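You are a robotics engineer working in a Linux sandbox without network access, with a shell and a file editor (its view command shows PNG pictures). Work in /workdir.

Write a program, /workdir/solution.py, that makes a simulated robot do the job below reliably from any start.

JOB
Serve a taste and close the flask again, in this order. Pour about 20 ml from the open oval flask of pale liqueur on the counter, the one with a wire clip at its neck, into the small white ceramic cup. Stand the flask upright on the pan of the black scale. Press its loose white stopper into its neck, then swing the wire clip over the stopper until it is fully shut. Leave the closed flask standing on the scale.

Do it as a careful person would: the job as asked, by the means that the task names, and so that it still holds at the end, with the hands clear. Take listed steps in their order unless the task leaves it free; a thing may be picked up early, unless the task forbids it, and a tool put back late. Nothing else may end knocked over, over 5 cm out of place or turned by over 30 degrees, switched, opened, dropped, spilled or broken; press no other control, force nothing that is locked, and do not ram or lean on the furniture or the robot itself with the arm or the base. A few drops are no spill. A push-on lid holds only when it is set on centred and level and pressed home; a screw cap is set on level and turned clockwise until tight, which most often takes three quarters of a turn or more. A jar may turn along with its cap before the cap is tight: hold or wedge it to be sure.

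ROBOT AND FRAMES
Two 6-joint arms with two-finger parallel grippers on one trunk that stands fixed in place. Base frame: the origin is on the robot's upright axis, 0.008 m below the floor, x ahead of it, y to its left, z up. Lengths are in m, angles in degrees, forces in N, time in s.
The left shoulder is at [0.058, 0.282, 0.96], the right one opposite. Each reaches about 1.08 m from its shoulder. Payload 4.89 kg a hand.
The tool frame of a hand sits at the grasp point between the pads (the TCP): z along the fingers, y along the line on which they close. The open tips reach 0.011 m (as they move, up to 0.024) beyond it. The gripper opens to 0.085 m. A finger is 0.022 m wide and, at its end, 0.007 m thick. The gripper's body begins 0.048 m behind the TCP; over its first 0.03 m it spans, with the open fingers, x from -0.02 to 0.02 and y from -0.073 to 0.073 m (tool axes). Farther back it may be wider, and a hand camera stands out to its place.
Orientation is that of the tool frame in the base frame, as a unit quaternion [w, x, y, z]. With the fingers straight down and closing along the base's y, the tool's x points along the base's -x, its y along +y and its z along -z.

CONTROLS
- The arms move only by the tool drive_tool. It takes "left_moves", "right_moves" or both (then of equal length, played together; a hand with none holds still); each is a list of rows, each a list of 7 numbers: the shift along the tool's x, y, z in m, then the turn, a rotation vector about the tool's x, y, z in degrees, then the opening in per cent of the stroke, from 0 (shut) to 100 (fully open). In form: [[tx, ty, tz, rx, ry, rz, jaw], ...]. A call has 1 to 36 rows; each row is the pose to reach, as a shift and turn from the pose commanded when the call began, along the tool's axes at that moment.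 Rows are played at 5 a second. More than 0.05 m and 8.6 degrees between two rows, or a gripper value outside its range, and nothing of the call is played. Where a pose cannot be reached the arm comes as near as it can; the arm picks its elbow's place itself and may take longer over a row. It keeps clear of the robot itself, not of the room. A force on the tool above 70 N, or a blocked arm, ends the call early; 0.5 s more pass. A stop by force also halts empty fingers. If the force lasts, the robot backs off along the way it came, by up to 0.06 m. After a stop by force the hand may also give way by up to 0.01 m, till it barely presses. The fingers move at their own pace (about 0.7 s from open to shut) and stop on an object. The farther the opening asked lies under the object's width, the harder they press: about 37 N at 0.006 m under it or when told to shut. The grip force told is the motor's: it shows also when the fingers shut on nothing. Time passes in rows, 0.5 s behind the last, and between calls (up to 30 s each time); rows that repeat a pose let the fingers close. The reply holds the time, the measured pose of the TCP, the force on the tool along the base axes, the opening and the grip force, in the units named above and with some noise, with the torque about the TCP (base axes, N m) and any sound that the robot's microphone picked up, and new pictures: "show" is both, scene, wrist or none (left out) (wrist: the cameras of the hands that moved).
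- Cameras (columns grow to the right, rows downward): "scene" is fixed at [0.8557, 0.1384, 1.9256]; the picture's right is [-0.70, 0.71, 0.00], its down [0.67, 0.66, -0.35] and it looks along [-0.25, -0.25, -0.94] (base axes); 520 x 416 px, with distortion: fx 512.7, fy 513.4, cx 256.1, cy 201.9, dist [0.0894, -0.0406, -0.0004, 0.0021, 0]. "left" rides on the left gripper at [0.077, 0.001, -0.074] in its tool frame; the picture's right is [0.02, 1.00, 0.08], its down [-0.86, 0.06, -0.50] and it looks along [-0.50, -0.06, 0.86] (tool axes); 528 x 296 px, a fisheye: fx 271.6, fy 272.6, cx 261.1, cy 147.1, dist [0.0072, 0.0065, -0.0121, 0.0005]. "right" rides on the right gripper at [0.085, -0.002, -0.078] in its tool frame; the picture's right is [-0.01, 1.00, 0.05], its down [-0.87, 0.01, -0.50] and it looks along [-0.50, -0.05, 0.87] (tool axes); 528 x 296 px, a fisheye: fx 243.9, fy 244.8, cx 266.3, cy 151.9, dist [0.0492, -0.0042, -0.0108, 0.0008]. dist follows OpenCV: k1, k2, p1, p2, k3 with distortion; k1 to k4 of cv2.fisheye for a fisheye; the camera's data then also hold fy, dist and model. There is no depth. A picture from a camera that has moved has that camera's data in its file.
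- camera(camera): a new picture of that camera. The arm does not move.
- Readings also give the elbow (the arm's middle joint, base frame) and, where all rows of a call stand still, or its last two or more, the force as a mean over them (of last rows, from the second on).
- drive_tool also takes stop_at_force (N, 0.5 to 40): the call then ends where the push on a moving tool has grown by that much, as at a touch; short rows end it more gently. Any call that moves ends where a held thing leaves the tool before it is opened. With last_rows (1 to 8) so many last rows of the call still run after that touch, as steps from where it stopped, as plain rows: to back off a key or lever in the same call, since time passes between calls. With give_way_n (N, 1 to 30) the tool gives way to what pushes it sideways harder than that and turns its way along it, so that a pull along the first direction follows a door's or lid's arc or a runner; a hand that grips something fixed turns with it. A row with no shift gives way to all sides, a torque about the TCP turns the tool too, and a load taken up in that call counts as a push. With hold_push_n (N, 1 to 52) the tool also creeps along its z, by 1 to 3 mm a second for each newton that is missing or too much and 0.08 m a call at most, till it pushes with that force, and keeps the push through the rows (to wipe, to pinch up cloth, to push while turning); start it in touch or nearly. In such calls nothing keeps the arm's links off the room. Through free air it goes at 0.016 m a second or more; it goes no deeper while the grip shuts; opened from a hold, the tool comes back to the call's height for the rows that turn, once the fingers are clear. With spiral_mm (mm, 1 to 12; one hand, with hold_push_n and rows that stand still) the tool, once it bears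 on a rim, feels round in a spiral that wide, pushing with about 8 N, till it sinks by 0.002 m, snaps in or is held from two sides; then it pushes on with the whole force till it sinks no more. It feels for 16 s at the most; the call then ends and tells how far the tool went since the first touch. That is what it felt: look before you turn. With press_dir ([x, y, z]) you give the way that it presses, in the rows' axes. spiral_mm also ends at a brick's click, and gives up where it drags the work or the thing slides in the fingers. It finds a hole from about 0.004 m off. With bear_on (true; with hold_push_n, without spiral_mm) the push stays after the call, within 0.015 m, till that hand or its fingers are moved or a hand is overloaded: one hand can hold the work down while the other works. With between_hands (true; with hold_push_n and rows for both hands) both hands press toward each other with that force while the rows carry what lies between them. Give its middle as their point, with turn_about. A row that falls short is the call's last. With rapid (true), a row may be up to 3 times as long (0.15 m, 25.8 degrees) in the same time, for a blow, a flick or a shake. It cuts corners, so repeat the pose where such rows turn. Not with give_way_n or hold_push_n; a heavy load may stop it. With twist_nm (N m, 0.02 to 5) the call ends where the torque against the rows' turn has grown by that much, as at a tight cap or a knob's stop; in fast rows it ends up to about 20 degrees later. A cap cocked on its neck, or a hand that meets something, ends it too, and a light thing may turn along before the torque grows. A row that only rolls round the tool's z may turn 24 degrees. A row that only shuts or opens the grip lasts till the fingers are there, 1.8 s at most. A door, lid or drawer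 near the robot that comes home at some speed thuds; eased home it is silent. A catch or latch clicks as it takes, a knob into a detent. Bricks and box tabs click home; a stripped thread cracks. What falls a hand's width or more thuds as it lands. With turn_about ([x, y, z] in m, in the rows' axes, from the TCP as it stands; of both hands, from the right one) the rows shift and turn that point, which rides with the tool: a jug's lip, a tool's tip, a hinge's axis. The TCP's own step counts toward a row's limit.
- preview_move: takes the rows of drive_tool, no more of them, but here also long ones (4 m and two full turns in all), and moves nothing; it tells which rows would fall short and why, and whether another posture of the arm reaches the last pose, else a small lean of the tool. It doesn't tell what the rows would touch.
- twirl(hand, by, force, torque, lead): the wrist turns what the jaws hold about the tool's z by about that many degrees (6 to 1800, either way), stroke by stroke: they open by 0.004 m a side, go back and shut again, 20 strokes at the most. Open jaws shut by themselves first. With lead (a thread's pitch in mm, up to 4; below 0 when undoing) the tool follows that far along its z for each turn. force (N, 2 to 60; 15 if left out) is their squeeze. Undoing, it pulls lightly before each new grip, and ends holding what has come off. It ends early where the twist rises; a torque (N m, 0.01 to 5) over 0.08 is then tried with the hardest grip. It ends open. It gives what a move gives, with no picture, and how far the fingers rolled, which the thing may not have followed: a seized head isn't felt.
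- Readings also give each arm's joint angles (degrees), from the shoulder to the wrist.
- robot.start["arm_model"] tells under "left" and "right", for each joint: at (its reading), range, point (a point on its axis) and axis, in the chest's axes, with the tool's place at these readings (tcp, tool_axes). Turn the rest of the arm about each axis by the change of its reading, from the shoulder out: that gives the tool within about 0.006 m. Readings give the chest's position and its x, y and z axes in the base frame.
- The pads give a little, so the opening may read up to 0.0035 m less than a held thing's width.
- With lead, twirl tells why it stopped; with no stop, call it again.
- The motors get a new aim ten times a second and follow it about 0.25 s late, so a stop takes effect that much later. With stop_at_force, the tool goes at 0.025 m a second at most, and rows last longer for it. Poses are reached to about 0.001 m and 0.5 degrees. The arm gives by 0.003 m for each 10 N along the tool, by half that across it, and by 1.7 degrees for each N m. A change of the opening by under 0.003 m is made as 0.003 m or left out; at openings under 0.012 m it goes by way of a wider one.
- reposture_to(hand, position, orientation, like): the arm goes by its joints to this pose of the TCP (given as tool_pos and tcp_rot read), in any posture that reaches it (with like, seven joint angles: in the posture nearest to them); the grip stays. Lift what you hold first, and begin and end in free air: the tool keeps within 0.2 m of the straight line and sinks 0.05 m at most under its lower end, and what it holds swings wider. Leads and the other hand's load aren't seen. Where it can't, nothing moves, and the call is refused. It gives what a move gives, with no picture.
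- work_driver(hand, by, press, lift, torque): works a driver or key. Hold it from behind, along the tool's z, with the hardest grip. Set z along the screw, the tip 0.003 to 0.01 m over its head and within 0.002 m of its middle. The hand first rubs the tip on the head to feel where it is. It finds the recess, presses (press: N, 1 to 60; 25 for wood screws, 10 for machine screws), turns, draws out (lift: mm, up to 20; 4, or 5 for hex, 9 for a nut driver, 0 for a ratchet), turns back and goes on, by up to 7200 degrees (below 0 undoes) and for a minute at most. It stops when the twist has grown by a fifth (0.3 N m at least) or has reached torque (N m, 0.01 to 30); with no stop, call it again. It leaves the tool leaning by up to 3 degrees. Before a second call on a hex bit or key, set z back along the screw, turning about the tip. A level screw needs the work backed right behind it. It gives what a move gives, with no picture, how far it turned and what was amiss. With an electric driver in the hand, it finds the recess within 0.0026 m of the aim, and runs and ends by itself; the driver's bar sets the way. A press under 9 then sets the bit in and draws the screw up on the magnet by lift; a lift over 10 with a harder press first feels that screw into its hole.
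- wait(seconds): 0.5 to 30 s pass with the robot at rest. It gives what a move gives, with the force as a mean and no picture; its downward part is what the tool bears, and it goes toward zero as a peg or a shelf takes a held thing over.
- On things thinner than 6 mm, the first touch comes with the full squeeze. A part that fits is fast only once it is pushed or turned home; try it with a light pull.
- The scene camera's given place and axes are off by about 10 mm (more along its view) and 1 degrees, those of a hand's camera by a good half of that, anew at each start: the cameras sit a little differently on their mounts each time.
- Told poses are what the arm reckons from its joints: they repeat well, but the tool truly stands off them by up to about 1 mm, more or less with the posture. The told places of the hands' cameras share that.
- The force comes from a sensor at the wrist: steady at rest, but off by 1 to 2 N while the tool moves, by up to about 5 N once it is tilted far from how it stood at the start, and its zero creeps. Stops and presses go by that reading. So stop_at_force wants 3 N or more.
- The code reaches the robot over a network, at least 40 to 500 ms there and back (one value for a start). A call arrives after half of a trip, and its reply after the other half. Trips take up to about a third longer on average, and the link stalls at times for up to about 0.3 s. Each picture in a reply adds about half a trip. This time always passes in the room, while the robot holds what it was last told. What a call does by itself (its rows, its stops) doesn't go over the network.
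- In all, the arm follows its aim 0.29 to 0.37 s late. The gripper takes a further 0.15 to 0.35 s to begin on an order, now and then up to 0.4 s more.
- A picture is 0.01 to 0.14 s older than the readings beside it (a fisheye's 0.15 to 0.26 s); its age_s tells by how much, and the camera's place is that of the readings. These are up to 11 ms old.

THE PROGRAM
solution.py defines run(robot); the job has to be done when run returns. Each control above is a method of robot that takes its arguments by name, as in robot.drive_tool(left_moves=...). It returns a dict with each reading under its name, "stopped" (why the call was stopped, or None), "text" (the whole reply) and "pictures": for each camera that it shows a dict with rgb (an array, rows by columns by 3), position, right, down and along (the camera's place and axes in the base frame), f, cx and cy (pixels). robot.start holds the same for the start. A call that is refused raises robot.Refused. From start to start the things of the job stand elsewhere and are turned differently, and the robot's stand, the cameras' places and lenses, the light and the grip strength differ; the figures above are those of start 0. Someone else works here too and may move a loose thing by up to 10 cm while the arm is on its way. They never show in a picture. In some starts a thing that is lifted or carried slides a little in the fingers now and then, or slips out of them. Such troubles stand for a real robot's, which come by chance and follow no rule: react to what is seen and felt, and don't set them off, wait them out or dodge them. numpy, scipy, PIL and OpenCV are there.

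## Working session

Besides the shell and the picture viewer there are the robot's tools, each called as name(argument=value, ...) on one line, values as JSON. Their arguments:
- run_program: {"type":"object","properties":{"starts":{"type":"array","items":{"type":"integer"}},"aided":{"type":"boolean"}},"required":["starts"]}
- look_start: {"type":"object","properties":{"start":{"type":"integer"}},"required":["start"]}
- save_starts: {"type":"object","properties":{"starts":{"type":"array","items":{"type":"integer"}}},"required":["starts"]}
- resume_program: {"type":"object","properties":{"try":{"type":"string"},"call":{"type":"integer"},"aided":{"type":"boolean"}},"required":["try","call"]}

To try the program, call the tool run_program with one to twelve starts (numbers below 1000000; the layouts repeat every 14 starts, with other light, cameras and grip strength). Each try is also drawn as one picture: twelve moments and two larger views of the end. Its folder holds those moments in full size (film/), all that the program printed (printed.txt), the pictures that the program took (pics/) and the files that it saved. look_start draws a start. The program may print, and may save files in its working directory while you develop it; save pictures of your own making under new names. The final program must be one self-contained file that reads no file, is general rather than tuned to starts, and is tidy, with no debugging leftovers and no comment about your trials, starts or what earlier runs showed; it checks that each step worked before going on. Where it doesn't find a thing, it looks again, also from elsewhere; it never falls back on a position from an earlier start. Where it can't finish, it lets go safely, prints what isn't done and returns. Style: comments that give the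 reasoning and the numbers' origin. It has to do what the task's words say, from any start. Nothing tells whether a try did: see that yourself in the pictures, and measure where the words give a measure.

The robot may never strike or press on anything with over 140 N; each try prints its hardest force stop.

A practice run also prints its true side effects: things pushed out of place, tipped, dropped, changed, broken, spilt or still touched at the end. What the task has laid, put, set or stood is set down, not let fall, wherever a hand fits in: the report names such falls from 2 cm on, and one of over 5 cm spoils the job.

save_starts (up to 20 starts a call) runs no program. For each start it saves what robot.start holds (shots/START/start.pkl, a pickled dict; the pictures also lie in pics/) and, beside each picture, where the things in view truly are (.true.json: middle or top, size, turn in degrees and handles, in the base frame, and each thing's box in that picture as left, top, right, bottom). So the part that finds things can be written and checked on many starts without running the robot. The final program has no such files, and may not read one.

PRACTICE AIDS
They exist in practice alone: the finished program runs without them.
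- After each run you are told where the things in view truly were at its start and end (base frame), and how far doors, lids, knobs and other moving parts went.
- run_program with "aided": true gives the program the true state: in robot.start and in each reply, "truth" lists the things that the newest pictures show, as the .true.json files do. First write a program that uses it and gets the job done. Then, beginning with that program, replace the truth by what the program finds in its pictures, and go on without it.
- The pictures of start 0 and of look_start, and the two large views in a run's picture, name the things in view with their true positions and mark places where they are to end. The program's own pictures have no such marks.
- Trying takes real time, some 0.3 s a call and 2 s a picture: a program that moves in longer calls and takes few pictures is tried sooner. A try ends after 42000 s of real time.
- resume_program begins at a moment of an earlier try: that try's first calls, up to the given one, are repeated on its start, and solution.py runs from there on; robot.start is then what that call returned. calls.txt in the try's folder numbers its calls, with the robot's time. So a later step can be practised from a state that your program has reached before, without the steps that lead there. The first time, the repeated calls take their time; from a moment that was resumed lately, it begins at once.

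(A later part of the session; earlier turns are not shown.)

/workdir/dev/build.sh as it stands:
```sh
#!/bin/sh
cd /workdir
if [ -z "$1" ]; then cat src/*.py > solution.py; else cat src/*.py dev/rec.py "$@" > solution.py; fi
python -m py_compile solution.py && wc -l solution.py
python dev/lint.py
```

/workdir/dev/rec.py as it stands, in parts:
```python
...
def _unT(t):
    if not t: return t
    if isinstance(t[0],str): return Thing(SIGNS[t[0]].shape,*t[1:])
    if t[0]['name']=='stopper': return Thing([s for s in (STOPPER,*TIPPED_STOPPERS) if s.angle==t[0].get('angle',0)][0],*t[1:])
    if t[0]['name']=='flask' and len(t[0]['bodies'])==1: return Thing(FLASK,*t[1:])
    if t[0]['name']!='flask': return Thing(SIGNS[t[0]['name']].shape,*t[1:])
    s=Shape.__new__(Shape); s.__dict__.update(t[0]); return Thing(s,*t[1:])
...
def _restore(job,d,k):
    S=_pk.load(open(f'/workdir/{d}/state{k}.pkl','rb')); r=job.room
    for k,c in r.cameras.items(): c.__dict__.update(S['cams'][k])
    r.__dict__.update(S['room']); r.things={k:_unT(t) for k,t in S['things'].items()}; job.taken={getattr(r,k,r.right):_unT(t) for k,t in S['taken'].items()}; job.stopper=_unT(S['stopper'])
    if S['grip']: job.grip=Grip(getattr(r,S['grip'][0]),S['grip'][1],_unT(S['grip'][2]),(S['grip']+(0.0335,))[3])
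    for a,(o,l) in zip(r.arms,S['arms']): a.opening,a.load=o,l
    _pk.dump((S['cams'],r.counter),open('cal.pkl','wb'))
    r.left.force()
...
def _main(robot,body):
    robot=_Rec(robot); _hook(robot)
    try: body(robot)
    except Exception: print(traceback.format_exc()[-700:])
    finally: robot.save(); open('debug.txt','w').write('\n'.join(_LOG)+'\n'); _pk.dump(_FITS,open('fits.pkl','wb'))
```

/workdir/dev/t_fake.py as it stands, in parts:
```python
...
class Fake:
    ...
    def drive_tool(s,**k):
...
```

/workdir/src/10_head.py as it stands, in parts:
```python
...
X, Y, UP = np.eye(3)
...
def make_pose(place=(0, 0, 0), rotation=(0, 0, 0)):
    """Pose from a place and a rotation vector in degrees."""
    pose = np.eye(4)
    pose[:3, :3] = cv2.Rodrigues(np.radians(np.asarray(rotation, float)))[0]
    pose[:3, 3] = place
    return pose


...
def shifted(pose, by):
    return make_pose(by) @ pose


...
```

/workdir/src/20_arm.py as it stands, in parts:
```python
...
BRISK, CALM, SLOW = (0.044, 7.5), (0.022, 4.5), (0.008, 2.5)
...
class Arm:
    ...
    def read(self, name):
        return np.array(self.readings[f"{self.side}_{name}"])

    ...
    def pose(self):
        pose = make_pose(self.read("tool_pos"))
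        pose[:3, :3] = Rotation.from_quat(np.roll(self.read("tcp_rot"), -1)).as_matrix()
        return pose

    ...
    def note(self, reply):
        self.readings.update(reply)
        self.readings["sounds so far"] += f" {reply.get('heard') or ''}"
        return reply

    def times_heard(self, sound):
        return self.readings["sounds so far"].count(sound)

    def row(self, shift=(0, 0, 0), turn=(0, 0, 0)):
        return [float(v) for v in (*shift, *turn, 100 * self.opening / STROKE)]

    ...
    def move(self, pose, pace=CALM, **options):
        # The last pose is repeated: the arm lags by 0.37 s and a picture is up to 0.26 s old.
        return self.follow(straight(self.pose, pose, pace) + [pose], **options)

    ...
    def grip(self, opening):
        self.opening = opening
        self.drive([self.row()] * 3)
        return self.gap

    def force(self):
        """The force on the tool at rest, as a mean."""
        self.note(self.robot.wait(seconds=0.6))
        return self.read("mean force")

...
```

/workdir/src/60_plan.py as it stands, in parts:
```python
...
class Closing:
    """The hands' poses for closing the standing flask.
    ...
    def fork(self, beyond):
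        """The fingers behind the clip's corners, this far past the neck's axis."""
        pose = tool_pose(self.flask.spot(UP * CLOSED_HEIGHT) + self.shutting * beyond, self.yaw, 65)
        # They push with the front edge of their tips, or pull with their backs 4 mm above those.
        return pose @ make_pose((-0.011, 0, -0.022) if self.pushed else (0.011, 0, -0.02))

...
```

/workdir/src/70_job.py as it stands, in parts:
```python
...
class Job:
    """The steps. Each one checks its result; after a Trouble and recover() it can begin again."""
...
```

```bash
cd /workdir && export OMP_NUM_THREADS=1; cat > dev/x_fork3.py <<'EOF'
def _body(robot):
    D,S,K,CASES,FMAX=eval(open('/tmp/cfg').read())
    job=Job(robot); _restore(job,D,S); room=job.room; left,right=room.arms
    F=[f for f in _pk.load(open(f'/workdir/{D}/fits.pkl','rb')) if f[0]=='flask_held' and K in f[1]][0]
    left.opening=0.0; L0=left.pose
    def mv(p,*a,**k):
        try: right.move(p,*a,**k)
        except Trouble: right.move(p,*a,**k)
    for n,(gap,dx,dz,dyaw,gain,lat) in enumerate(CASES):
        fl=_unT(F[4]); fl.pose=fl.pose@make_pose((dx/1000,0,dz/1000),UP*dyaw)
        closing=Closing(room,fl); way=closing.shutting; side=np.cross(way,UP)
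        if n==0: right.move(shifted(closing.fork(-0.02), UP * 0.03))
        mv(closing.fork(-0.02),SLOW); right.grip(0.04); right.grip(gap/1000*fl.size)
        free=right.force(); tq0=right.read('ft_torque'); y0=robot.truth[_FL]['yaw']
        mv(closing.fork(-0.003),(0.002,1),stop_at_force=3)
        out=[]; tot=0; touch=(right.pose-left.pose)[:3,3]@way
        def advance(step,fb):
            push=right.read('force')-free; tw=(right.read('ft_torque')-tq0)[2]
            moves={right:[step*way+fb*lat*1e-3*(push@side)*side,UP*tw*gain*fb],left:[-step*way,200*step*side]}
            right.note(robot.drive_tool(**{f'{a.side}_moves':[a.row(*np.array(m)@a.pose[:3,:3])]*2 for a,m in moves.items()}))
            push=right.read('force')-free
            return -push@way,push@side,push[2],(right.read('ft_torque')-tq0)[2],tw*gain*fb
        for k in range(20):
            f,s,z,t,tu=advance(0.0015,1); tot+=tu
            if k%3==2 or f>FMAX: out.append('%.0f,%.0f,%.0f t%.2f c%s'%(f,s,z,t,robot.truth['wire clip']['now']))
            if f>FMAX or right.times_heard('click'): break
        print((gap,dx,dz,dyaw,gain,lat),' | '.join(out),'turn %.1f gap %.1f adv %.1f flyaw %d'%(tot,right.gap*1000,((right.pose-left.pose)[:3,3]@way-touch)*1000,robot.truth[_FL]['yaw']-y0),'CLICK %.0f'%f if right.times_heard('click') else '')
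        for k in range(13):
            if advance(-0.003,0)[0]<4: break
        if right.times_heard('click'): break
        mv(shifted(right.pose,-way*0.01),SLOW); left.move(L0,SLOW)
def run(robot): _main(robot,_body)
EOF
echo "('runs/034_start73',187,233,[(24,0,0,0,0,0),(24,0,0,0,2,0),(24,0,0,0,2,0.15),(24,2,0,0,2,0.15),(24,-2,0,0,2,0.15),(24,0,0,4,2,0.15),(24,0,0,-4,2,0.15),(24,2,-1,0,2,0.15),(24,2,2,0,2,0.15),(20,0,1,0,2,0.15),(20,2,1,0,2,0.15),(27.3,0,0,0,2,0.15),(27.3,2,0,0,2,0.15)],24)" > /tmp/cfg; dev/build.sh dev/x_fork3.py | head -3
```

```text
1936 solution.py
12 long lines
```

resume_program(try="034_start73", call=233, aided=true)

```text
start 73: the program ran to its end; ended at 830 s after 243 calls; force stops 0; side effects: stock clip is still touched; picture: runs/035_start73/film.png
truly, at the start (base frame, m): large clip top flask middle [0.867, -0.015, 0.948], turned -28.0 degrees; ceramic tasting cup middle [0.877, 0.185, 0.886], turned -133.0 degrees; kitchen scale pan top [0.868, -0.3, 0.875], turned -84.0 degrees; wire clip middle [0.855, -0.038, 1.015], turned to 85.0 degrees (shut 0.0, open 85.0)
truly, at the end (base frame, m): large clip top flask middle [0.835, -0.274, 0.966], turned -41.0 degrees; ceramic tasting cup middle [0.877, 0.185, 0.886], turned -133.0 degrees; kitchen scale pan top [0.868, -0.3, 0.875], turned -84.0 degrees; wire clip middle [0.836, -0.274, 1.057], turned to 5.6 degrees (shut 0.0, open 85.0); bottle stopper middle [0.837, -0.272, 1.06], turned -130.0 degrees; kitchen scale middle [0.85, -0.302, 0.866], turned -84.0 degrees; kitchen scale tare button middle [0.77, -0.365, 0.876], slid to -0.0 (shut 0.0, open 0.002); funnel middle [0.963, -0.47, 0.919], turned -56.0 degrees; certificate card middle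 [0.997, -0.042, 0.857], its own corners [[0.959, 0.021, 0.857], [0.959, -0.106, 0.857], [1.035, -0.105, 0.857], [1.035, 0.022, 0.857]], 100% lying open; measuring jug middle [1.105, -0.441, 0.929], turned 117.0 degrees; ink pad middle [1.152, -0.201, 0.865], turned -54.0 degrees; second top base unit drawer middle [0.847, -0.488, 0.742], slid to 0.0 (shut 0.0, open 0.475); screw cap middle [0.976, -0.667, 1.016], turned -133.0 degrees; rubber stamp middle [1.127, -0.012, 0.896], turned -55.0 degrees; empty refill bottle middle [0.976, -0.667, 0.939], turned -133.0 degrees; certificate card middle [0.986, 0.099, 0.857], its own corners [[0.959, 0.168, 0.857], [0.938, 0.043, 0.857], [1.013, 0.03, 0.857], [1.034, 0.155, 0.857]], 100% lying open
truly, parts that move: wire clip turns from 0 (shut) to 85 (open) degrees: 85 at the start, 4.5 to 85 on the way, 5.6 at the end; top base unit drawer slides from 0 (shut) to 475 (open) mm: 0 at the start, 0 to 0 on the way, 0 at the end; kitchen scale tare button slides from 0 (shut) to 2 (open) mm: -0 at the start, -0 to -0 on the way, -0 at the end; second base unit drawer slides from 0 (shut) to 475 (open) mm: 0 at the start, 0 to 0 on the way, 0 at the end; second top base unit drawer slides from 0 (shut) to 475 (open) mm: 0 at the start, 0 to 0 on the way, 0 at the end; second second base unit drawer slides from 0 (shut) to 475 (open) mm: 0 at the start, 0 to 0 on the way, 0 at the end; third base unit drawer slides from 0 (shut) to 475 (open) mm: 0 at the start, 0 to 0 on the way, 0 at the end
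(24, 0, 0, 0, 0, 0) 12,-1,1 t0.06 c5.1 | 21,-3,2 t0.16 c4.6 | 25,-4,2 t0.14 c4.6 turn 0.0 gap 23.9 adv 1.9 flyaw 1 
(24, 0, 0, 0, 2, 0) 14,-3,0 t0.04 c5.1 | 23,-3,2 t0.11 c4.6 | 27,-2,1 t0.16 c4.5 turn 0.7 gap 23.9 adv 1.8 flyaw 1 
(24, 0, 0, 0, 2, 0.15) 11,-2,2 t-0.04 c5.2 | 21,-2,2 t0.11 c4.7 | 25,-2,1 t0.14 c4.6 turn 0.3 gap 23.9 adv 1.9 flyaw 1 
(24, 2, 0, 0, 2, 0.15) 8,-1,-1 t0.01 c5.3 | 19,-2,0 t0.02 c4.9 | 25,-1,0 t0.07 c4.7 turn 0.3 gap 23.9 adv 3.3 flyaw 1 
(24, -2, 0, 0, 2, 0.15) 13,-1,2 t0.15 c5.1 | 24,-1,2 t0.20 c4.6 | 27,0,1 t0.16 c4.5 turn 1.5 gap 23.9 adv 1.9 flyaw 2 
(24, 0, 0, 4, 2, 0.15) 11,-0,-0 t-0.06 c5.2 | 21,-2,-1 t-0.15 c4.8 | 27,-3,-1 t-0.11 c4.5 turn -1.4 gap 24.4 adv 3.0 flyaw 2 
(24, 0, 0, -4, 2, 0.15) 11,-2,0 t0.16 c5.1 | 21,-1,-1 t0.34 c4.7 | 24,-1,-1 t0.44 c4.5 turn 2.4 gap 23.9 adv 1.2 flyaw 0 
(24, 2, -1, 0, 2, 0.15) 12,-3,1 t0.02 c5.2 | 20,-2,2 t0.04 c4.8 | 28,-2,1 t0.08 c4.6 turn 0.6 gap 23.9 adv 2.2 flyaw 1 
(24, 2, 2, 0, 2, 0.15) 9,-0,1 t0.07 c5.3 | 20,-1,0 t0.00 c4.8 | 26,-3,0 t0.08 c4.5 turn 1.1 gap 23.9 adv 3.1 flyaw 1 
(20, 0, 1, 0, 2, 0.15) 10,-1,1 t0.09 c5.5 | 18,-1,1 t0.04 c5.2 | 26,-3,1 t0.13 c4.9 turn 1.1 gap 21.6 adv 3.0 flyaw 1 
(20, 2, 1, 0, 2, 0.15) 10,-1,1 t0.18 c5.6 | 18,-5,1 t0.13 c5.3 | 26,-3,1 t0.07 c4.9 turn 2.1 gap 21.6 adv 5.0 flyaw 1 
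(27.3, 0, 0, 0, 2, 0.15) 13,-0,1 t0.14 c5.1 | 22,-0,0 t0.20 c4.7 | 25,-1,1 t0.19 c4.5 turn 1.8 gap 28.1 adv 1.9 flyaw 1 
(27.3, 2, 0, 0, 2, 0.15) 11,-0,-1 t0.19 c5.2 | 20,0,-1 t0.37 c4.8 | 26,1,-2 t0.46 c4.8 turn 3.5 gap 28.1 adv 3.4 flyaw 0
```

```bash
cd /workdir && echo "('runs/034_start73',187,233,[(24,3.5,0,0,0,0),(24,3.5,0,0,3,0.15),(24,-3.5,0,0,0,0),(24,-3.5,0,0,3,0.15),(24,-3.5,0,0,3,0),(24,2,0,-4,3,0),(24,2,0,-4,3,0.15),(24,0,0,-4,3,0),(24,0,-2,0,3,0),(24,0,3,0,3,0),(24,2,-2,0,3,0)],24)" > /tmp/cfg
```

```text
(no output)
```

resume_program(try="034_start73", call=233, aided=true)

```text
start 73: the program ran to its end; ended at 779 s after 208 calls; force stops 0; side effects: stock clip is still touched; picture: runs/036_start73/film.png
truly, at the start (base frame, m): large clip top flask middle [0.867, -0.015, 0.948], turned -28.0 degrees; ceramic tasting cup middle [0.877, 0.185, 0.886], turned -133.0 degrees; kitchen scale pan top [0.868, -0.3, 0.875], turned -84.0 degrees; wire clip middle [0.855, -0.038, 1.015], turned to 85.0 degrees (shut 0.0, open 85.0)
truly, at the end (base frame, m): large clip top flask middle [0.836, -0.274, 0.966], turned -41.0 degrees; ceramic tasting cup middle [0.877, 0.185, 0.886], turned -133.0 degrees; kitchen scale pan top [0.868, -0.3, 0.875], turned -84.0 degrees; wire clip middle [0.836, -0.274, 1.057], turned to 5.6 degrees (shut 0.0, open 85.0); bottle stopper middle [0.838, -0.272, 1.06], turned -130.0 degrees; kitchen scale middle [0.85, -0.302, 0.866], turned -84.0 degrees; kitchen scale tare button middle [0.77, -0.365, 0.876], slid to -0.0 (shut 0.0, open 0.002); funnel middle [0.963, -0.47, 0.919], turned -56.0 degrees; certificate card middle [0.997, -0.042, 0.857], its own corners [[0.959,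 0.021, 0.857], [0.959, -0.106, 0.857], [1.035, -0.105, 0.857], [1.035, 0.022, 0.857]], 100% lying open; measuring jug middle [1.105, -0.441, 0.929], turned 117.0 degrees; ink pad middle [1.152, -0.201, 0.865], turned -54.0 degrees; rubber stamp middle [1.127, -0.012, 0.896], turned -55.0 degrees; empty refill bottle middle [0.976, -0.667, 0.939], turned -133.0 degrees; certificate card middle [0.986, 0.099, 0.857], its own corners [[0.959, 0.168, 0.857], [0.938, 0.043, 0.857], [1.013, 0.03, 0.857], [1.034, 0.155, 0.857]], 100% lying open; screw cap middle [0.913, -0.728, 1.016], turned -94.0 degrees
truly, parts that move: wire clip turns from 0 (shut) to 85 (open) degrees: 85 at the start, 4.4 to 85 on the way, 5.6 at the end; kitchen scale tare button slides from 0 (shut) to 2 (open) mm: -0 at the start, -0 to -0 on the way, -0 at the end
(24, 3.5, 0, 0, 0, 0) 11,-2,1 t0.18 c5.6 | 18,-5,0 t0.20 c5.0 | 24,-5,0 t0.27 c4.8 turn 0.0 gap 23.9 adv 4.0 flyaw 1 
(24, 3.5, 0, 0, 3, 0.15) 11,-3,0 t0.16 c5.6 | 19,-1,-0 t0.02 c5.0 | 25,-2,-0 t0.04 c4.7 turn 1.3 gap 23.9 adv 3.5 flyaw 2 
(24, -3.5, 0, 0, 0, 0) 9,2,-0 t-0.09 c5.4 | 19,-0,-0 t0.15 c4.9 | 25,0,0 t0.24 c4.6 turn 0.0 gap 24.4 adv 3.8 flyaw 1 
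(24, -3.5, 0, 0, 3, 0.15) 10,0,-1 t-0.01 c5.3 | 20,-1,-1 t0.14 c4.8 | 26,-1,0 t0.18 c4.6 turn 0.4 gap 24.4 adv 3.2 flyaw 1 
(24, -3.5, 0, 0, 3, 0) 9,-0,-0 t0.03 c5.3 | 19,-1,1 t0.12 c4.8 | 27,-2,2 t0.19 c4.5 turn 0.9 gap 24.4 adv 2.7 flyaw 1 
(24, 2, 0, -4, 3, 0) 9,-1,-1 t0.13 c5.4 | 18,-2,-0 t0.25 c5.1 | 24,-3,0 t0.14 c4.8 turn 4.2 gap 23.9 adv 3.0 flyaw 1 
(24, 2, 0, -4, 3, 0.15) 8,-2,0 t0.16 c5.4 | 19,-2,0 t0.24 c5.0 | 24,-0,-1 t0.21 c4.8 turn 3.3 gap 23.9 adv 3.5 flyaw 1 
(24, 0, 0, -4, 3, 0) 11,-1,1 t0.22 c5.1 | 21,-2,1 t0.30 c4.7 | 27,-3,1 t0.26 c4.4 turn 4.4 gap 23.9 adv 2.6 flyaw 1 
(24, 0, -2, 0, 3, 0) 12,-1,0 t0.10 c5.1 | 21,-3,1 t0.10 c4.7 | 25,-1,0 t-0.01 c4.6 turn 1.4 gap 23.9 adv 1.4 flyaw 1 
(24, 0, 3, 0, 3, 0) 13,-2,0 t0.05 c5.0 | 23,-2,1 t0.18 c4.5 | 26,-3,2 t0.06 c4.4 turn 1.4 gap 23.9 adv 1.9 flyaw 1 
(24, 2, -2, 0, 3, 0) 10,-3,0 t0.01 c5.4 | 20,-4,0 t0.14 c5.0 | 26,-4,-0 t0.02 c4.7 turn 1.0 gap 23.9 adv 2.6 flyaw 1
```

```bash
cd /workdir && echo "('runs/034_start73',187,233,[(24,0,0,0,3,0)],58)" > /tmp/cfg
```

```text
(no output)
```

resume_program(try="034_start73", call=233, aided=true)

```text
start 73: the program ran to its end; ended at 536 s after 35 calls; force stops 0; side effects: stock clip is still touched; picture: runs/037_start73/film.png
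truly, at the start (base frame, m): large clip top flask middle [0.867, -0.015, 0.948], turned -28.0 degrees; ceramic tasting cup middle [0.877, 0.185, 0.886], turned -133.0 degrees; kitchen scale pan top [0.868, -0.3, 0.875], turned -84.0 degrees; wire clip middle [0.855, -0.038, 1.015], turned to 85.0 degrees (shut 0.0, open 85.0)
truly, at the end (base frame, m): large clip top flask middle [0.836, -0.274, 0.966], turned -40.0 degrees; ceramic tasting cup middle [0.877, 0.185, 0.886], turned -133.0 degrees; kitchen scale pan top [0.868, -0.3, 0.875], turned -84.0 degrees; wire clip middle [0.836, -0.275, 1.057], turned to 5.6 degrees (shut 0.0, open 85.0); bottle stopper middle [0.838, -0.273, 1.06], turned -128.0 degrees; kitchen scale middle [0.85, -0.302, 0.866], turned -84.0 degrees; kitchen scale tare button middle [0.77, -0.365, 0.876], slid to -0.0 (shut 0.0, open 0.002); funnel middle [0.963, -0.47, 0.919], turned -56.0 degrees; certificate card middle [0.997, -0.042, 0.857], its own corners [[0.959, 0.021, 0.857], [0.959, -0.106, 0.857], [1.035, -0.105, 0.857], [1.035, 0.022, 0.857]], 100% lying open; measuring jug middle [1.105, -0.441, 0.929], turned 117.0 degrees; ink pad middle [1.152, -0.201, 0.865], turned -54.0 degrees; rubber stamp middle [1.127, -0.012, 0.896], turned -55.0 degrees; empty refill bottle middle [0.976, -0.667, 0.939], turned -133.0 degrees; certificate card middle [0.986, 0.099, 0.857], its own corners [[0.959, 0.168, 0.857], [0.938, 0.043, 0.857], [1.013, 0.03, 0.857], [1.034, 0.155, 0.857]], 100% lying open; screw cap middle [0.913, -0.728, 1.016], turned -94.0 degrees
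truly, parts that move: wire clip turns from 0 (shut) to 85 (open) degrees: 85 at the start, 3.5 to 85 on the way, 5.6 at the end; kitchen scale tare button slides from 0 (shut) to 2 (open) mm: -0 at the start, -0 to -0 on the way, -0 at the end
(24, 0, 0, 0, 3, 0) 13,-1,1 t0.02 c5.0 | 23,-1,1 t0.10 c4.6 | 31,-3,1 t-0.03 c4.2 | 42,-4,1 t0.08 c4.0 | 52,-3,2 t0.11 c3.7 | 58,-5,1 t0.11 c3.5 turn 3.4 gap 24.7 adv 4.3 flyaw 4
```

```bash
cd /workdir && echo "('runs/032_start58',364,412,[(24,0,0,0,0,0),(24,0,0,0,3,0),(24,0,0,0,3,0.15),(24,2,0,0,3,0),(24,-2,0,0,3,0),(24,3.5,0,0,3,0),(24,-3.5,0,0,3,0),(24,0,0,4,3,0),(24,0,0,-4,3,0),(24,2,-2,0,3,0),(24,2,2,0,3,0),(24,0,3,0,3,0),(27.3,2,0,0,3,0),(27.3,-2,0,0,3,0)],24)" > /tmp/cfg
```

```text
(no output)
```

resume_program(try="032_start58", call=412, aided=true)

```text
start 58: the program ran to its end; ended at 1557 s after 256 calls; force stops 0; side effects: stock clip is still touched; picture: runs/038_start58/film.png
truly, at the start (base frame, m): large clip top flask middle [0.811, -0.103, 0.949], turned -110.0 degrees; ceramic tasting cup middle [0.676, 0.021, 0.888], turned -44.0 degrees; kitchen scale pan top [0.796, -0.368, 0.876], turned -99.0 degrees; wire clip middle [0.786, -0.095, 1.017], turned to 85.0 degrees (shut 0.0, open 85.0); kitchen scale tare button middle [0.684, -0.405, 0.877], slid to -0.0 (shut 0.0, open 0.002)
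truly, at the end (base frame, m): large clip top flask middle [0.768, -0.339, 0.968], turned 141.0 degrees; ceramic tasting cup middle [0.676, 0.021, 0.888], turned -44.0 degrees; kitchen scale pan top [0.796, -0.368, 0.876], turned -99.0 degrees; wire clip middle [0.769, -0.339, 1.058], turned to 5.6 degrees (shut 0.0, open 85.0); bottle stopper middle [0.767, -0.341, 1.061], turned -127.0 degrees; kitchen scale middle [0.778, -0.365, 0.867], turned -99.0 degrees; kitchen scale tare button middle [0.684, -0.405, 0.877], slid to -0.0 (shut 0.0, open 0.002); funnel middle [0.87, -0.58, 0.921], turned -79.0 degrees; ink pad middle [1.031, -0.237, 0.866], turned -98.0 degrees; certificate card middle [0.922, -0.102, 0.859], its own corners [[0.887, -0.037, 0.859], [0.882, -0.164, 0.859], [0.958, -0.167, 0.859], [0.963, -0.04, 0.859]], 100% lying open; second top base unit drawer middle [0.75, -0.54, 0.743], slid to 0.0 (shut 0.0, open 0.475); screw cap middle [0.853, -0.71, 1.018], turned -74.0 degrees; measuring jug middle [1.007, -0.623, 0.931], turned 102.0 degrees; empty refill bottle middle [0.853, -0.71, 0.941], turned -74.0 degrees; rubber stamp middle [1.061, -0.092, 0.897], turned -73.0 degrees; certificate card middle [0.919, 0.039, 0.859], its own corners [[0.895, 0.11, 0.859], [0.868, -0.014, 0.859], [0.942, -0.031, 0.859], [0.97, 0.093, 0.859]], 100% lying open
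truly, parts that move: wire clip turns from 0 (shut) to 85 (open) degrees: 85 at the start, 4.1 to 85 on the way, 5.6 at the end; kitchen scale tare button slides from 0 (shut) to 2 (open) mm: -0 at the start, -0 to -0 on the way, -0 at the end; top base unit drawer slides from 0 (shut) to 475 (open) mm: 0 at the start, 0 to 0 on the way, 0 at the end; second top base unit drawer slides from 0 (shut) to 475 (open) mm: 0 at the start, 0 to 0 on the way, 0 at the end; second base unit drawer slides from 0 (shut) to 475 (open) mm: 0 at the start, 0 to 0 on the way, 0 at the end; second second base unit drawer slides from 0 (shut) to 475 (open) mm: 0 at the start, 0 to 0 on the way, 0 at the end; third base unit drawer slides from 0 (shut) to 475 (open) mm: 0 at the start, 0 to 0 on the way, 0 at the end
(24, 0, 0, 0, 0, 0) 12,1,0 t-0.19 c4.9 | 21,-1,3 t-0.29 c4.4 | 26,-0,2 t-0.36 c4.1 turn 0.0 gap 23.2 adv 1.9 flyaw -1 
(24, 0, 0, 0, 3, 0) 11,-2,2 t-0.07 c5.0 | 21,-1,3 t-0.09 c4.4 | 24,-1,2 t-0.15 c4.3 turn -1.3 gap 23.5 adv 1.4 flyaw -1 
(24, 0, 0, 0, 3, 0.15) 11,-1,3 t-0.08 c5.0 | 21,-1,2 t-0.08 c4.6 | 24,0,2 t-0.12 c4.4 turn -1.0 gap 23.5 adv 1.6 flyaw -1 
(24, 2, 0, 0, 3, 0) 12,1,3 t-0.06 c5.0 | 21,-1,1 t-0.01 c4.4 | 24,-1,0 t-0.08 c4.3 turn -1.1 gap 23.5 adv 1.7 flyaw -1 
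(24, -2, 0, 0, 3, 0) 9,-1,1 t-0.02 c5.3 | 19,-1,2 t-0.08 c4.9 | 27,0,2 t-0.14 c4.7 turn -1.5 gap 23.5 adv 1.8 flyaw -1 
(24, 3.5, 0, 0, 3, 0) 11,-2,0 t-0.06 c5.2 | 20,-2,-0 t-0.07 c4.8 | 24,-3,2 t-0.10 c4.6 turn -0.5 gap 23.5 adv 1.6 flyaw -1 
(24, -3.5, 0, 0, 3, 0) 10,2,1 t-0.11 c5.6 | 19,2,2 t-0.17 c5.1 | 26,2,2 t-0.23 c5.0 turn -2.6 gap 25.5 adv 3.5 flyaw -1 
(24, 0, 0, 4, 3, 0) 11,0,3 t-0.15 c5.0 | 20,-1,2 t-0.27 c4.5 | 26,0,0 t-0.26 c4.1 turn -4.1 gap 24.4 adv 2.4 flyaw -1 
(24, 0, 0, -4, 3, 0) 10,0,1 t0.13 c5.1 | 20,-0,1 t0.14 c4.5 | 26,-2,-0 t-0.06 c4.1 turn 2.6 gap 24.1 adv 2.8 flyaw -2 
(24, 2, -2, 0, 3, 0) 11,-0,2 t-0.07 c5.0 | 21,-1,2 t0.00 c4.5 | 24,-1,2 t-0.05 c4.3 turn -1.0 gap 24.4 adv 1.3 flyaw -1 
(24, 2, 2, 0, 3, 0) 13,-0,1 t-0.08 c4.8 | 23,-2,0 t0.00 c4.3 | 26,-0,0 t-0.09 c4.1 turn -1.0 gap 24.4 adv 1.1 flyaw -1 
(24, 0, 3, 0, 3, 0) 11,0,1 t-0.09 c5.0 | 21,0,2 t-0.08 c4.5 | 24,-1,1 t-0.10 c4.3 turn -1.6 gap 24.1 adv 1.9 flyaw -1 
(27.3, 2, 0, 0, 3, 0) 11,-1,2 t-0.08 c5.0 | 20,-2,2 t-0.09 c4.5 | 25,-1,1 t-0.13 c4.2 turn -1.2 gap 27.3 adv 1.5 flyaw -1 
(27.3, -2, 0, 0, 3, 0) 11,-2,2 t-0.11 c5.0 | 19,-1,2 t-0.25 c4.5 | 26,-2,2 t-0.34 c4.1 turn -3.4 gap 27.3 adv 3.0 flyaw 0
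```

```bash
cd /workdir && sed -i 's/for k in range(20)/for k in range(26)/' dev/x_fork3.py && dev/build.sh dev/x_fork3.py | head -1; echo "('runs/034_start73',187,233,[(25,0,4.5,0,3,0),(25,0,1.5,0,3,0),(25,2,1.5,0,3,0),(25,-2,1.5,0,3,0),(25,2,1.5,0,3,0.15),(25,0,0,0,3,0),(24,0,1.5,0,3,0),(24,2,1.5,0,3,0),(24,2,3,0,3,0)],38)" > /tmp/cfg
```

```text
1936 solution.pyException ignored on flushing sys.stdout:
BrokenPipeError: [Errno 32] Broken pipe
```

resume_program(try="034_start73", call=233, aided=true)

```text
start 73: the program ran to its end; ended at 802 s after 227 calls; force stops 0; side effects: stock clip is still touched; stock clip clip is still touched; picture: runs/039_start73/film.png
truly, at the start (base frame, m): large clip top flask middle [0.867, -0.015, 0.948], turned -28.0 degrees; ceramic tasting cup middle [0.877, 0.185, 0.886], turned -133.0 degrees; kitchen scale pan top [0.868, -0.3, 0.875], turned -84.0 degrees; wire clip middle [0.855, -0.038, 1.015], turned to 85.0 degrees (shut 0.0, open 85.0)
truly, at the end (base frame, m): large clip top flask middle [0.836, -0.274, 0.966], turned -42.0 degrees; ceramic tasting cup middle [0.877, 0.185, 0.886], turned -133.0 degrees; kitchen scale pan top [0.868, -0.3, 0.875], turned -84.0 degrees; wire clip middle [0.83, -0.279, 1.055], turned to 21.3 degrees (shut 0.0, open 85.0); bottle stopper middle [0.836, -0.272, 1.06], turned -131.0 degrees; kitchen scale middle [0.85, -0.302, 0.866], turned -84.0 degrees; kitchen scale tare button middle [0.77, -0.365, 0.876], slid to -0.0 (shut 0.0, open 0.002); funnel middle [0.963, -0.47, 0.919], turned -56.0 degrees; certificate card middle [0.997, -0.042, 0.857], its own corners [[0.959, 0.021, 0.857], [0.959, -0.106, 0.857], [1.035, -0.105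, 0.857], [1.035, 0.022, 0.857]], 100% lying open; measuring jug middle [1.105, -0.441, 0.929], turned 117.0 degrees; ink pad middle [1.152, -0.201, 0.865], turned -54.0 degrees; screw cap middle [0.976, -0.667, 1.016], turned -133.0 degrees; rubber stamp middle [1.127, -0.012, 0.896], turned -55.0 degrees; empty refill bottle middle [0.976, -0.667, 0.939], turned -133.0 degrees; certificate card middle [0.986, 0.099, 0.857], its own corners [[0.959, 0.168, 0.857], [0.938, 0.043, 0.857], [1.013, 0.03, 0.857], [1.034, 0.155, 0.857]], 100% lying open; screw cap middle [0.913, -0.728, 1.016], turned -94.0 degrees
truly, parts that move: wire clip turns from 0 (shut) to 85 (open) degrees: 85 at the start, 3.6 to 85 on the way, 21.3 at the end; kitchen scale tare button slides from 0 (shut) to 2 (open) mm: -0 at the start, -0 to -0 on the way, -0 at the end
(25, 0, 4.5, 0, 3, 0) 10,-1,0 t0.04 c5.1 | 19,-2,0 t0.12 c4.6 | 30,-2,1 t0.14 c4.1 | 39,-1,-0 t-0.01 c3.6 turn 2.5 gap 25.2 adv 4.2 flyaw 2 
(25, 0, 1.5, 0, 3, 0) 11,-1,1 t0.13 c5.1 | 21,-2,1 t0.09 c4.7 | 31,-2,1 t0.02 c4.2 | 42,-3,-2 t0.11 c3.9 turn 3.2 gap 25.5 adv 3.0 flyaw 3 
(25, 2, 1.5, 0, 3, 0) 12,-2,0 t0.08 c5.1 | 21,-2,1 t0.05 c4.7 | 32,-3,-0 t0.10 c4.3 | 39,-4,0 t0.64 c4.3 turn 4.4 gap 27.3 adv 4.2 flyaw 2 
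(25, -2, 1.5, 0, 3, 0) 12,-3,-0 t0.08 c5.1 | 21,-2,1 t0.13 c4.6 | 32,-4,1 t0.12 c4.2 | 39,-5,1 t0.07 c3.8 turn 2.4 gap 26.0 adv 2.5 flyaw 2 
(25, 2, 1.5, 0, 3, 0.15) 11,-2,2 t0.15 c5.2 | 20,-1,2 t0.11 c5.0 | 30,-1,2 t0.35 c4.7 | 37,1,4 t0.58 c4.4 | 40,0,4 t0.62 c4.3 turn 10.0 gap 26.8 adv 5.7 flyaw 1 
(25, 0, 0, 0, 3, 0) 11,-2,0 t0.01 c5.3 | 21,-3,1 t0.21 c5.1 | 31,-3,1 t0.31 c5.0 | 39,-2,1 t0.53 c4.8 turn 4.7 gap 27.3 adv 4.5 flyaw 1 
(24, 0, 1.5, 0, 3, 0) 12,-1,-0 t-0.06 c5.1 | 22,-3,2 t0.01 c4.7 | 32,-3,1 t0.08 c4.3 | 41,-4,1 t0.11 c4.0 turn 0.5 gap 24.7 adv 2.7 flyaw 3 
(24, 2, 1.5, 0, 3, 0) 10,-2,1 t0.03 c5.3 | 20,-3,1 t0.00 c4.9 | 29,-4,1 t0.01 c4.6 | 38,-6,1 t0.05 c4.1 turn 1.3 gap 24.4 adv 3.7 flyaw 3 
(24, 2, 3, 0, 3, 0) 8,-3,1 t0.09 c5.4 | 19,-3,1 t0.07 c4.9 | 30,-3,1 t0.11 c4.3 | 37,-4,1 t0.44 c4.3 | 41,-3,2 t0.48 c4.2 turn 5.7 gap 26.0 adv 5.3 flyaw 2
```

```bash
cd /workdir && echo "('runs/034_start73',187,233,[(22,0,3.5,0,2,0),(22,2,3.5,0,2,0),(22,-2,3.5,0,2,0),(22,0,2,0,2,0),(22,2,2,0,2,0),(22,2,5,0,2,0),(18,0,5,0,2,0),(22,0,6,0,2,0),(22,0,7,0,2,0)],35)" > /tmp/cfg
```

```text
(no output)
```

resume_program(try="034_start73", call=233, aided=true)

```text
start 73: the program ran to its end; ended at 779 s after 213 calls; force stops 0; side effects: stock clip is still touched; picture: runs/040_start73/film.png
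truly, at the start (base frame, m): large clip top flask middle [0.867, -0.015, 0.948], turned -28.0 degrees; ceramic tasting cup middle [0.877, 0.185, 0.886], turned -133.0 degrees; kitchen scale pan top [0.868, -0.3, 0.875], turned -84.0 degrees; wire clip middle [0.855, -0.038, 1.015], turned to 85.0 degrees (shut 0.0, open 85.0)
truly, at the end (base frame, m): large clip top flask middle [0.835, -0.274, 0.966], turned -40.0 degrees; ceramic tasting cup middle [0.877, 0.185, 0.886], turned -133.0 degrees; kitchen scale pan top [0.868, -0.3, 0.875], turned -84.0 degrees; wire clip middle [0.836, -0.275, 1.057], turned to 5.6 degrees (shut 0.0, open 85.0); bottle stopper middle [0.838, -0.273, 1.06], turned -129.0 degrees; kitchen scale middle [0.85, -0.302, 0.866], turned -84.0 degrees; kitchen scale tare button middle [0.77, -0.365, 0.876], slid to -0.0 (shut 0.0, open 0.002); funnel middle [0.963, -0.47, 0.919], turned -56.0 degrees; certificate card middle [0.997, -0.042, 0.857], its own corners [[0.959, 0.021, 0.857], [0.959, -0.106, 0.857], [1.035, -0.105, 0.857], [1.035, 0.022, 0.857]], 100% lying open; measuring jug middle [1.105, -0.441, 0.929], turned 117.0 degrees; ink pad middle [1.152, -0.201, 0.865], turned -54.0 degrees; screw cap middle [0.976, -0.667, 1.016], turned -133.0 degrees; rubber stamp middle [1.127, -0.012, 0.896], turned -55.0 degrees; empty refill bottle middle [0.976, -0.667, 0.939], turned -133.0 degrees; certificate card middle [0.986, 0.099, 0.857], its own corners [[0.959, 0.168, 0.857], [0.938, 0.043, 0.857], [1.013, 0.03, 0.857], [1.034, 0.155, 0.857]], 100% lying open; screw cap middle [0.913, -0.728, 1.016], turned -94.0 degrees
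truly, parts that move: wire clip turns from 0 (shut) to 85 (open) degrees: 85 at the start, 3.6 to 85 on the way, 5.6 at the end; kitchen scale tare button slides from 0 (shut) to 2 (open) mm: -0 at the start, -0 to -0 on the way, -0 at the end
(22, 0, 3.5, 0, 2, 0) 11,-1,-0 t0.04 c5.1 | 19,-1,1 t0.16 c4.6 | 30,-2,1 t0.08 c4.1 | 38,-3,-1 t0.06 c3.6 turn 2.4 gap 22.9 adv 4.4 flyaw 2 
(22, 2, 3.5, 0, 2, 0) 12,-2,1 t0.09 c5.2 | 21,-3,1 t0.17 c4.7 | 31,-3,1 t0.12 c4.2 | 37,-4,0 t0.14 c3.9 turn 2.1 gap 22.1 adv 2.7 flyaw 2 
(22, -2, 3.5, 0, 2, 0) 13,-2,1 t0.08 c5.0 | 22,-1,2 t0.24 c4.6 | 33,-1,1 t0.18 c4.1 | 36,-3,1 t0.19 c3.8 turn 3.1 gap 22.1 adv 2.7 flyaw 2 
(22, 0, 2, 0, 2, 0) 12,-3,1 t0.02 c5.2 | 21,-3,1 t0.08 c4.8 | 30,-4,1 t0.15 c4.4 | 35,-4,1 t0.08 c4.2 turn 0.8 gap 22.1 adv 2.8 flyaw 2 
(22, 2, 2, 0, 2, 0) 11,-2,0 t0.16 c5.6 | 19,-4,1 t0.01 c4.8 | 28,-5,1 t0.03 c4.4 | 39,-6,0 t0.15 c3.9 turn 1.4 gap 22.1 adv 4.4 flyaw 2 
(22, 2, 5, 0, 2, 0) 13,-2,-1 t0.12 c5.0 | 23,-3,0 t0.13 c4.5 | 33,-4,-0 t0.12 c4.0 | 35,-3,-1 t0.11 c3.9 turn 2.0 gap 22.1 adv 2.5 flyaw 2 
(18, 0, 5, 0, 2, 0) 13,-1,1 t0.21 c5.0 | 22,-2,1 t0.06 c4.5 | 31,-3,0 t0.19 c4.0 | 37,-3,0 t0.12 c3.6 turn 2.7 gap 17.9 adv 2.6 flyaw 2 
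(22, 0, 6, 0, 2, 0) 11,-1,-0 t0.17 c5.1 | 22,-3,1 t0.16 c4.5 | 30,-2,-1 t0.12 c4.0 | 37,-2,-2 t0.12 c3.7 turn 3.0 gap 22.4 adv 3.1 flyaw 2 
(22, 0, 7, 0, 2, 0) 11,-1,-1 t0.14 c5.0 | 21,-2,-1 t0.15 c4.5 | 31,-3,-2 t0.16 c4.0 | 36,-2,-2 t0.11 c3.7 turn 3.1 gap 22.4 adv 3.2 flyaw 2
```

```bash
cd /workdir && echo "('runs/032_start58',364,412,[(22,0,2,0,2,0),(22,2,2,0,2,0),(22,-2,2,0,2,0),(22,0,3.5,0,2,0),(22,-2,3.5,0,2,0),(18,0,3.5,0,2,0),(22,0,5,0,2,0),(22,0,6,0,2,0),(22,0,7,0,2,0)],27)" > /tmp/cfg
```

```text
(no output)
```

resume_program(try="032_start58", call=412, aided=true)

```text
start 58: the program ran to its end; ended at 1431 s after 178 calls; force stops 0; side effects: stock clip is still touched; picture: runs/041_start58/film.png
truly, at the start (base frame, m): large clip top flask middle [0.811, -0.103, 0.949], turned -110.0 degrees; ceramic tasting cup middle [0.676, 0.021, 0.888], turned -44.0 degrees; kitchen scale pan top [0.796, -0.368, 0.876], turned -99.0 degrees; wire clip middle [0.786, -0.095, 1.017], turned to 85.0 degrees (shut 0.0, open 85.0); kitchen scale tare button middle [0.684, -0.405, 0.877], slid to -0.0 (shut 0.0, open 0.002)
truly, at the end (base frame, m): large clip top flask middle [0.769, -0.338, 0.968], turned 140.0 degrees; ceramic tasting cup middle [0.676, 0.021, 0.888], turned -44.0 degrees; kitchen scale pan top [0.796, -0.368, 0.876], turned -99.0 degrees; wire clip middle [0.769, -0.338, 1.058], turned to 5.6 degrees (shut 0.0, open 85.0); bottle stopper middle [0.767, -0.34, 1.061], turned -128.0 degrees; kitchen scale middle [0.778, -0.365, 0.867], turned -99.0 degrees; kitchen scale tare button middle [0.684, -0.405, 0.877], slid to -0.0 (shut 0.0, open 0.002); funnel middle [0.87, -0.58, 0.921], turned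 -79.0 degrees; ink pad middle [1.031, -0.237, 0.866], turned -98.0 degrees; certificate card middle [0.922, -0.102, 0.859], its own corners [[0.887, -0.037, 0.859], [0.882, -0.164, 0.859], [0.958, -0.167, 0.859], [0.963, -0.04, 0.859]], 100% lying open; measuring jug middle [1.007, -0.623, 0.931], turned 102.0 degrees; empty refill bottle middle [0.853, -0.71, 0.941], turned -74.0 degrees; rubber stamp middle [1.061, -0.092, 0.897], turned -73.0 degrees; certificate card middle [0.919, 0.039, 0.859], its own corners [[0.895, 0.11, 0.859], [0.868, -0.014, 0.859], [0.942, -0.031, 0.859], [0.97, 0.093, 0.859]], 100% lying open
truly, parts that move: wire clip turns from 0 (shut) to 85 (open) degrees: 85 at the start, 3.8 to 85 on the way, 5.6 at the end; kitchen scale tare button slides from 0 (shut) to 2 (open) mm: -0 at the start, -0 to -0 on the way, -0 at the end
(22, 0, 2, 0, 2, 0) 11,2,0 t-0.15 c5.0 | 20,-1,1 t-0.06 c4.5 | 30,-1,-0 t-0.09 c4.0 turn -1.8 gap 21.2 adv 2.3 flyaw -1 
(22, 2, 2, 0, 2, 0) 11,-1,2 t-0.03 c5.3 | 21,-2,3 t-0.13 c4.8 | 30,-2,1 t-0.15 c4.0 turn -1.6 gap 21.5 adv 2.8 flyaw -1 
(22, -2, 2, 0, 2, 0) 10,2,1 t-0.13 c5.3 | 20,-1,3 t-0.09 c4.9 | 30,0,2 t-0.15 c4.3 turn -1.4 gap 21.5 adv 2.6 flyaw -1 
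(22, 0, 3.5, 0, 2, 0) 11,1,0 t-0.15 c5.0 | 21,-0,2 t-0.19 c4.4 | 28,-1,-1 t-0.13 c4.0 turn -1.8 gap 21.2 adv 2.2 flyaw -1 
(22, -2, 3.5, 0, 2, 0) 10,-0,0 t-0.09 c5.1 | 20,-3,1 t-0.06 c4.5 | 29,-1,1 t-0.10 c3.9 turn -1.2 gap 22.3 adv 2.4 flyaw -2 
(18, 0, 3.5, 0, 2, 0) 13,0,2 t-0.09 c4.9 | 23,-1,0 t-0.10 c4.3 | 29,-2,-1 t-0.11 c3.9 turn -1.3 gap 18.3 adv 1.7 flyaw -1 
(22, 0, 5, 0, 2, 0) 10,-0,0 t-0.05 c5.0 | 21,-1,1 t-0.08 c4.4 | 31,-2,-1 t-0.14 c3.8 turn -1.2 gap 22.0 adv 2.5 flyaw -1 
(22, 0, 6, 0, 2, 0) 13,1,0 t-0.06 c4.9 | 23,-1,-0 t-0.08 c4.3 | 29,-3,-1 t-0.09 c3.9 turn -0.8 gap 22.0 adv 1.8 flyaw -1 
(22, 0, 7, 0, 2, 0) 12,-1,3 t-0.05 c5.0 | 22,-2,0 t-0.06 c4.4 | 29,-1,-1 t-0.12 c4.0 turn -0.8 gap 22.0 adv 1.5 flyaw -1
```

```bash
cd /workdir && ls runs | tail -3; echo "('runs/034_start73',187,233,[(18,2,5,0,2,0),(18,-3,5,0,2,0),(18,0,3.5,0,2,0),(12,0,5,0,2,0),(4,0,5,0,2,0),(4,0,6.5,0,2,0),(20,0,8,0,2,0),(20,0,9,0,2,0),(20,0,10,0,2,0)],33)" > /tmp/cfg; python - <<'EOF'
s=open('/workdir/dev/x_fork3.py').read()
if 'too far' not in s:
    s=s.replace("            if f>FMAX or right.times_heard('click'): break\n","            if f>FMAX or right.times_heard('click'): break\n            if (right.pose-left.pose)[:3,3]@way-touch>0.009: out.append('too far'); break\n")
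    open('/workdir/dev/x_fork3.py','w').write(s)
EOF
dev/build.sh dev/x_fork3.py
```

```text
039_start73
040_start73
041_start58
1937 solution.py
12 long lines
```

resume_program(try="034_start73", call=233, aided=true)

```text
start 73: the program ran to its end; ended at 727 s after 169 calls; force stops 0; side effects: stock clip is still touched; picture: runs/042_start73/film.png
truly, at the start (base frame, m): large clip top flask middle [0.867, -0.015, 0.948], turned -28.0 degrees; ceramic tasting cup middle [0.877, 0.185, 0.886], turned -133.0 degrees; kitchen scale pan top [0.868, -0.3, 0.875], turned -84.0 degrees; wire clip middle [0.855, -0.038, 1.015], turned to 85.0 degrees (shut 0.0, open 85.0)
truly, at the end (base frame, m): large clip top flask middle [0.837, -0.274, 0.967], turned -41.0 degrees; ceramic tasting cup middle [0.877, 0.185, 0.886], turned -133.0 degrees; kitchen scale pan top [0.868, -0.3, 0.875], turned -84.0 degrees; wire clip middle [0.832, -0.279, 1.056], turned to 18.2 degrees (shut 0.0, open 85.0); bottle stopper middle [0.837, -0.273, 1.06], turned -130.0 degrees; kitchen scale middle [0.85, -0.302, 0.866], turned -84.0 degrees; kitchen scale tare button middle [0.77, -0.365, 0.876], slid to -0.0 (shut 0.0, open 0.002); funnel middle [0.963, -0.47, 0.919], turned -56.0 degrees; certificate card middle [0.997, -0.042, 0.857], its own corners [[0.959, 0.021, 0.857], [0.959, -0.106, 0.857], [1.035, -0.105, 0.857], [1.035, 0.022, 0.857]], 100% lying open; measuring jug middle [1.105, -0.441, 0.929], turned 117.0 degrees; ink pad middle [1.152, -0.201, 0.865], turned -54.0 degrees; screw cap middle [0.976, -0.667, 1.016], turned -133.0 degrees; rubber stamp middle [1.127, -0.012, 0.896], turned -55.0 degrees; certificate card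 middle [0.986, 0.099, 0.857], its own corners [[0.959, 0.168, 0.857], [0.938, 0.043, 0.857], [1.013, 0.03, 0.857], [1.034, 0.155, 0.857]], 100% lying open; empty refill bottle middle [0.976, -0.667, 0.939], turned -133.0 degrees; screw cap middle [0.913, -0.728, 1.016], turned -94.0 degrees
truly, parts that move: wire clip turns from 0 (shut) to 85 (open) degrees: 85 at the start, 3.8 to 85 on the way, 18.2 at the end; kitchen scale tare button slides from 0 (shut) to 2 (open) mm: -0 at the start, -0 to -0 on the way, -0 at the end
(18, 2, 5, 0, 2, 0) 13,-1,1 t0.07 c4.9 | 23,-2,1 t0.10 c4.4 | 33,-3,1 t0.15 c4.0 | 35,-3,1 t0.14 c3.8 turn 1.4 gap 17.9 adv 3.3 flyaw 2 
(18, -3, 5, 0, 2, 0) 14,-1,1 t0.08 c5.0 | 23,-2,1 t0.13 c4.5 | 32,-3,2 t0.06 c4.1 | 35,-3,1 t0.11 c3.9 turn 1.8 gap 17.9 adv 2.3 flyaw 1 
(18, 0, 3.5, 0, 2, 0) 10,-2,1 t0.03 c5.2 | 21,-3,1 t0.14 c4.7 | 30,-4,1 t0.16 c4.3 | 37,-5,0 t0.14 c4.0 turn 1.9 gap 18.5 adv 3.0 flyaw 2 
(12, 0, 5, 0, 2, 0) 9,-0,3 t0.04 c5.4 | 20,-1,3 t0.13 c4.9 | 29,-3,3 t0.11 c4.5 | 36,-4,3 t0.17 c4.2 turn 1.9 gap 12.0 adv 2.8 flyaw 2 
(4, 0, 5, 0, 2, 0) 10,-1,5 t0.03 c5.4 | 20,-2,4 t0.02 c5.0 | 30,-4,5 t0.06 c4.5 | 33,-4,5 t0.08 c4.4 turn 0.3 gap 0.0 adv 2.8 flyaw 1 
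(4, 0, 6.5, 0, 2, 0) 12,-0,1 t0.04 c5.0 | 10,-0,9 t-0.02 c5.1 | too far turn 0.2 gap 0.0 adv 10.1 flyaw 0 
(20, 0, 8, 0, 2, 0) 3,-1,3 t-0.03 c5.5 | too far turn -0.1 gap 20.0 adv 9.3 flyaw 0 
(20, 0, 9, 0, 2, 0) 4,-0,3 t0.03 c5.5 | too far turn 0.0 gap 20.0 adv 9.4 flyaw 0 
(20, 0, 10, 0, 2, 0) 1,-2,4 t-0.06 c5.6 | too far turn -0.3 gap 19.5 adv 9.3 flyaw 0
```

```bash
cd /workdir && echo "('runs/032_start58',364,412,[(18,-3,5,0,2,0),(18,3,5,0,2,0),(4,0,5,0,2,0),(4,0,3.5,0,2,0),(20,0,8,0,2,0),(20,0,9,0,2,0),(20,0,10,0,2,0)],27)" > /tmp/cfg
```

```text
(no output)
```

resume_program(try="032_start58", call=412, aided=true)

```text
start 58: the program ran to its end; ended at 1340 s after 117 calls; force stops 0; side effects: stock clip is still touched; picture: runs/043_start58/film.png
truly, at the start (base frame, m): large clip top flask middle [0.811, -0.103, 0.949], turned -110.0 degrees; ceramic tasting cup middle [0.676, 0.021, 0.888], turned -44.0 degrees; kitchen scale pan top [0.796, -0.368, 0.876], turned -99.0 degrees; wire clip middle [0.786, -0.095, 1.017], turned to 85.0 degrees (shut 0.0, open 85.0); kitchen scale tare button middle [0.684, -0.405, 0.877], slid to -0.0 (shut 0.0, open 0.002)
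truly, at the end (base frame, m): large clip top flask middle [0.769, -0.338, 0.968], turned 140.0 degrees; ceramic tasting cup middle [0.676, 0.021, 0.888], turned -44.0 degrees; kitchen scale pan top [0.796, -0.368, 0.876], turned -99.0 degrees; wire clip middle [0.769, -0.339, 1.058], turned to 5.6 degrees (shut 0.0, open 85.0); bottle stopper middle [0.767, -0.341, 1.061], turned -128.0 degrees; kitchen scale middle [0.778, -0.365, 0.867], turned -99.0 degrees; kitchen scale tare button middle [0.684, -0.405, 0.877], slid to -0.0 (shut 0.0, open 0.002); funnel middle [0.87, -0.58, 0.921], turned -79.0 degrees; ink pad middle [1.031, -0.237, 0.866], turned -98.0 degrees; certificate card middle [0.922, -0.102, 0.859], its own corners [[0.887, -0.037, 0.859], [0.882, -0.164, 0.859], [0.958, -0.167, 0.859], [0.963, -0.04, 0.859]], 100% lying open; measuring jug middle [1.007, -0.623, 0.931], turned 102.0 degrees; empty refill bottle middle [0.853, -0.71, 0.941], turned -74.0 degrees; rubber stamp middle [1.061, -0.092, 0.897], turned -73.0 degrees; certificate card middle [0.919, 0.039, 0.859], its own corners [[0.895, 0.11, 0.859], [0.868, -0.014, 0.859], [0.942, -0.031, 0.859], [0.97, 0.093, 0.859]], 100% lying open
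truly, parts that move: wire clip turns from 0 (shut) to 85 (open) degrees: 85 at the start, 3.9 to 85 on the way, 5.6 at the end; kitchen scale tare button slides from 0 (shut) to 2 (open) mm: -0 at the start, -0 to -0 on the way, -0 at the end
(18, -3, 5, 0, 2, 0) 10,0,-1 t-0.02 c5.0 | 20,-1,0 t-0.07 c4.5 | 29,-1,1 t-0.12 c4.0 turn -1.6 gap 18.3 adv 3.4 flyaw -2 
(18, 3, 5, 0, 2, 0) 13,-0,2 t-0.10 c4.9 | 23,-1,-0 t-0.06 c4.3 | 29,-1,-1 t-0.17 c3.9 turn -1.2 gap 18.3 adv 1.9 flyaw -1 
(4, 0, 5, 0, 2, 0) 11,2,2 t-0.03 c5.0 | 21,0,1 t-0.04 c4.4 | 28,1,1 t-0.06 c4.0 turn -0.5 gap 0.0 adv 2.5 flyaw -2 
(4, 0, 3.5, 0, 2, 0) 6,0,3 t-0.04 c5.3 | 17,-1,6 t-0.01 c4.7 | 27,-2,3 t-0.03 c4.1 | 29,-2,2 t-0.04 c4.0 turn -0.5 gap 0.0 adv 7.1 flyaw -2 
(20, 0, 8, 0, 2, 0) 10,0,0 t-0.04 c5.1 | too far turn -0.0 gap 20.0 adv 16.0 flyaw 0 
(20, 0, 9, 0, 2, 0) 1,0,-0 t-0.02 c5.6 | too far turn -0.2 gap 20.0 adv 10.5 flyaw 0 
(20, 0, 10, 0, 2, 0) 0,0,-0 t0.00 c5.6 | too far turn -0.0 gap 20.0 adv 9.5 flyaw 0
```

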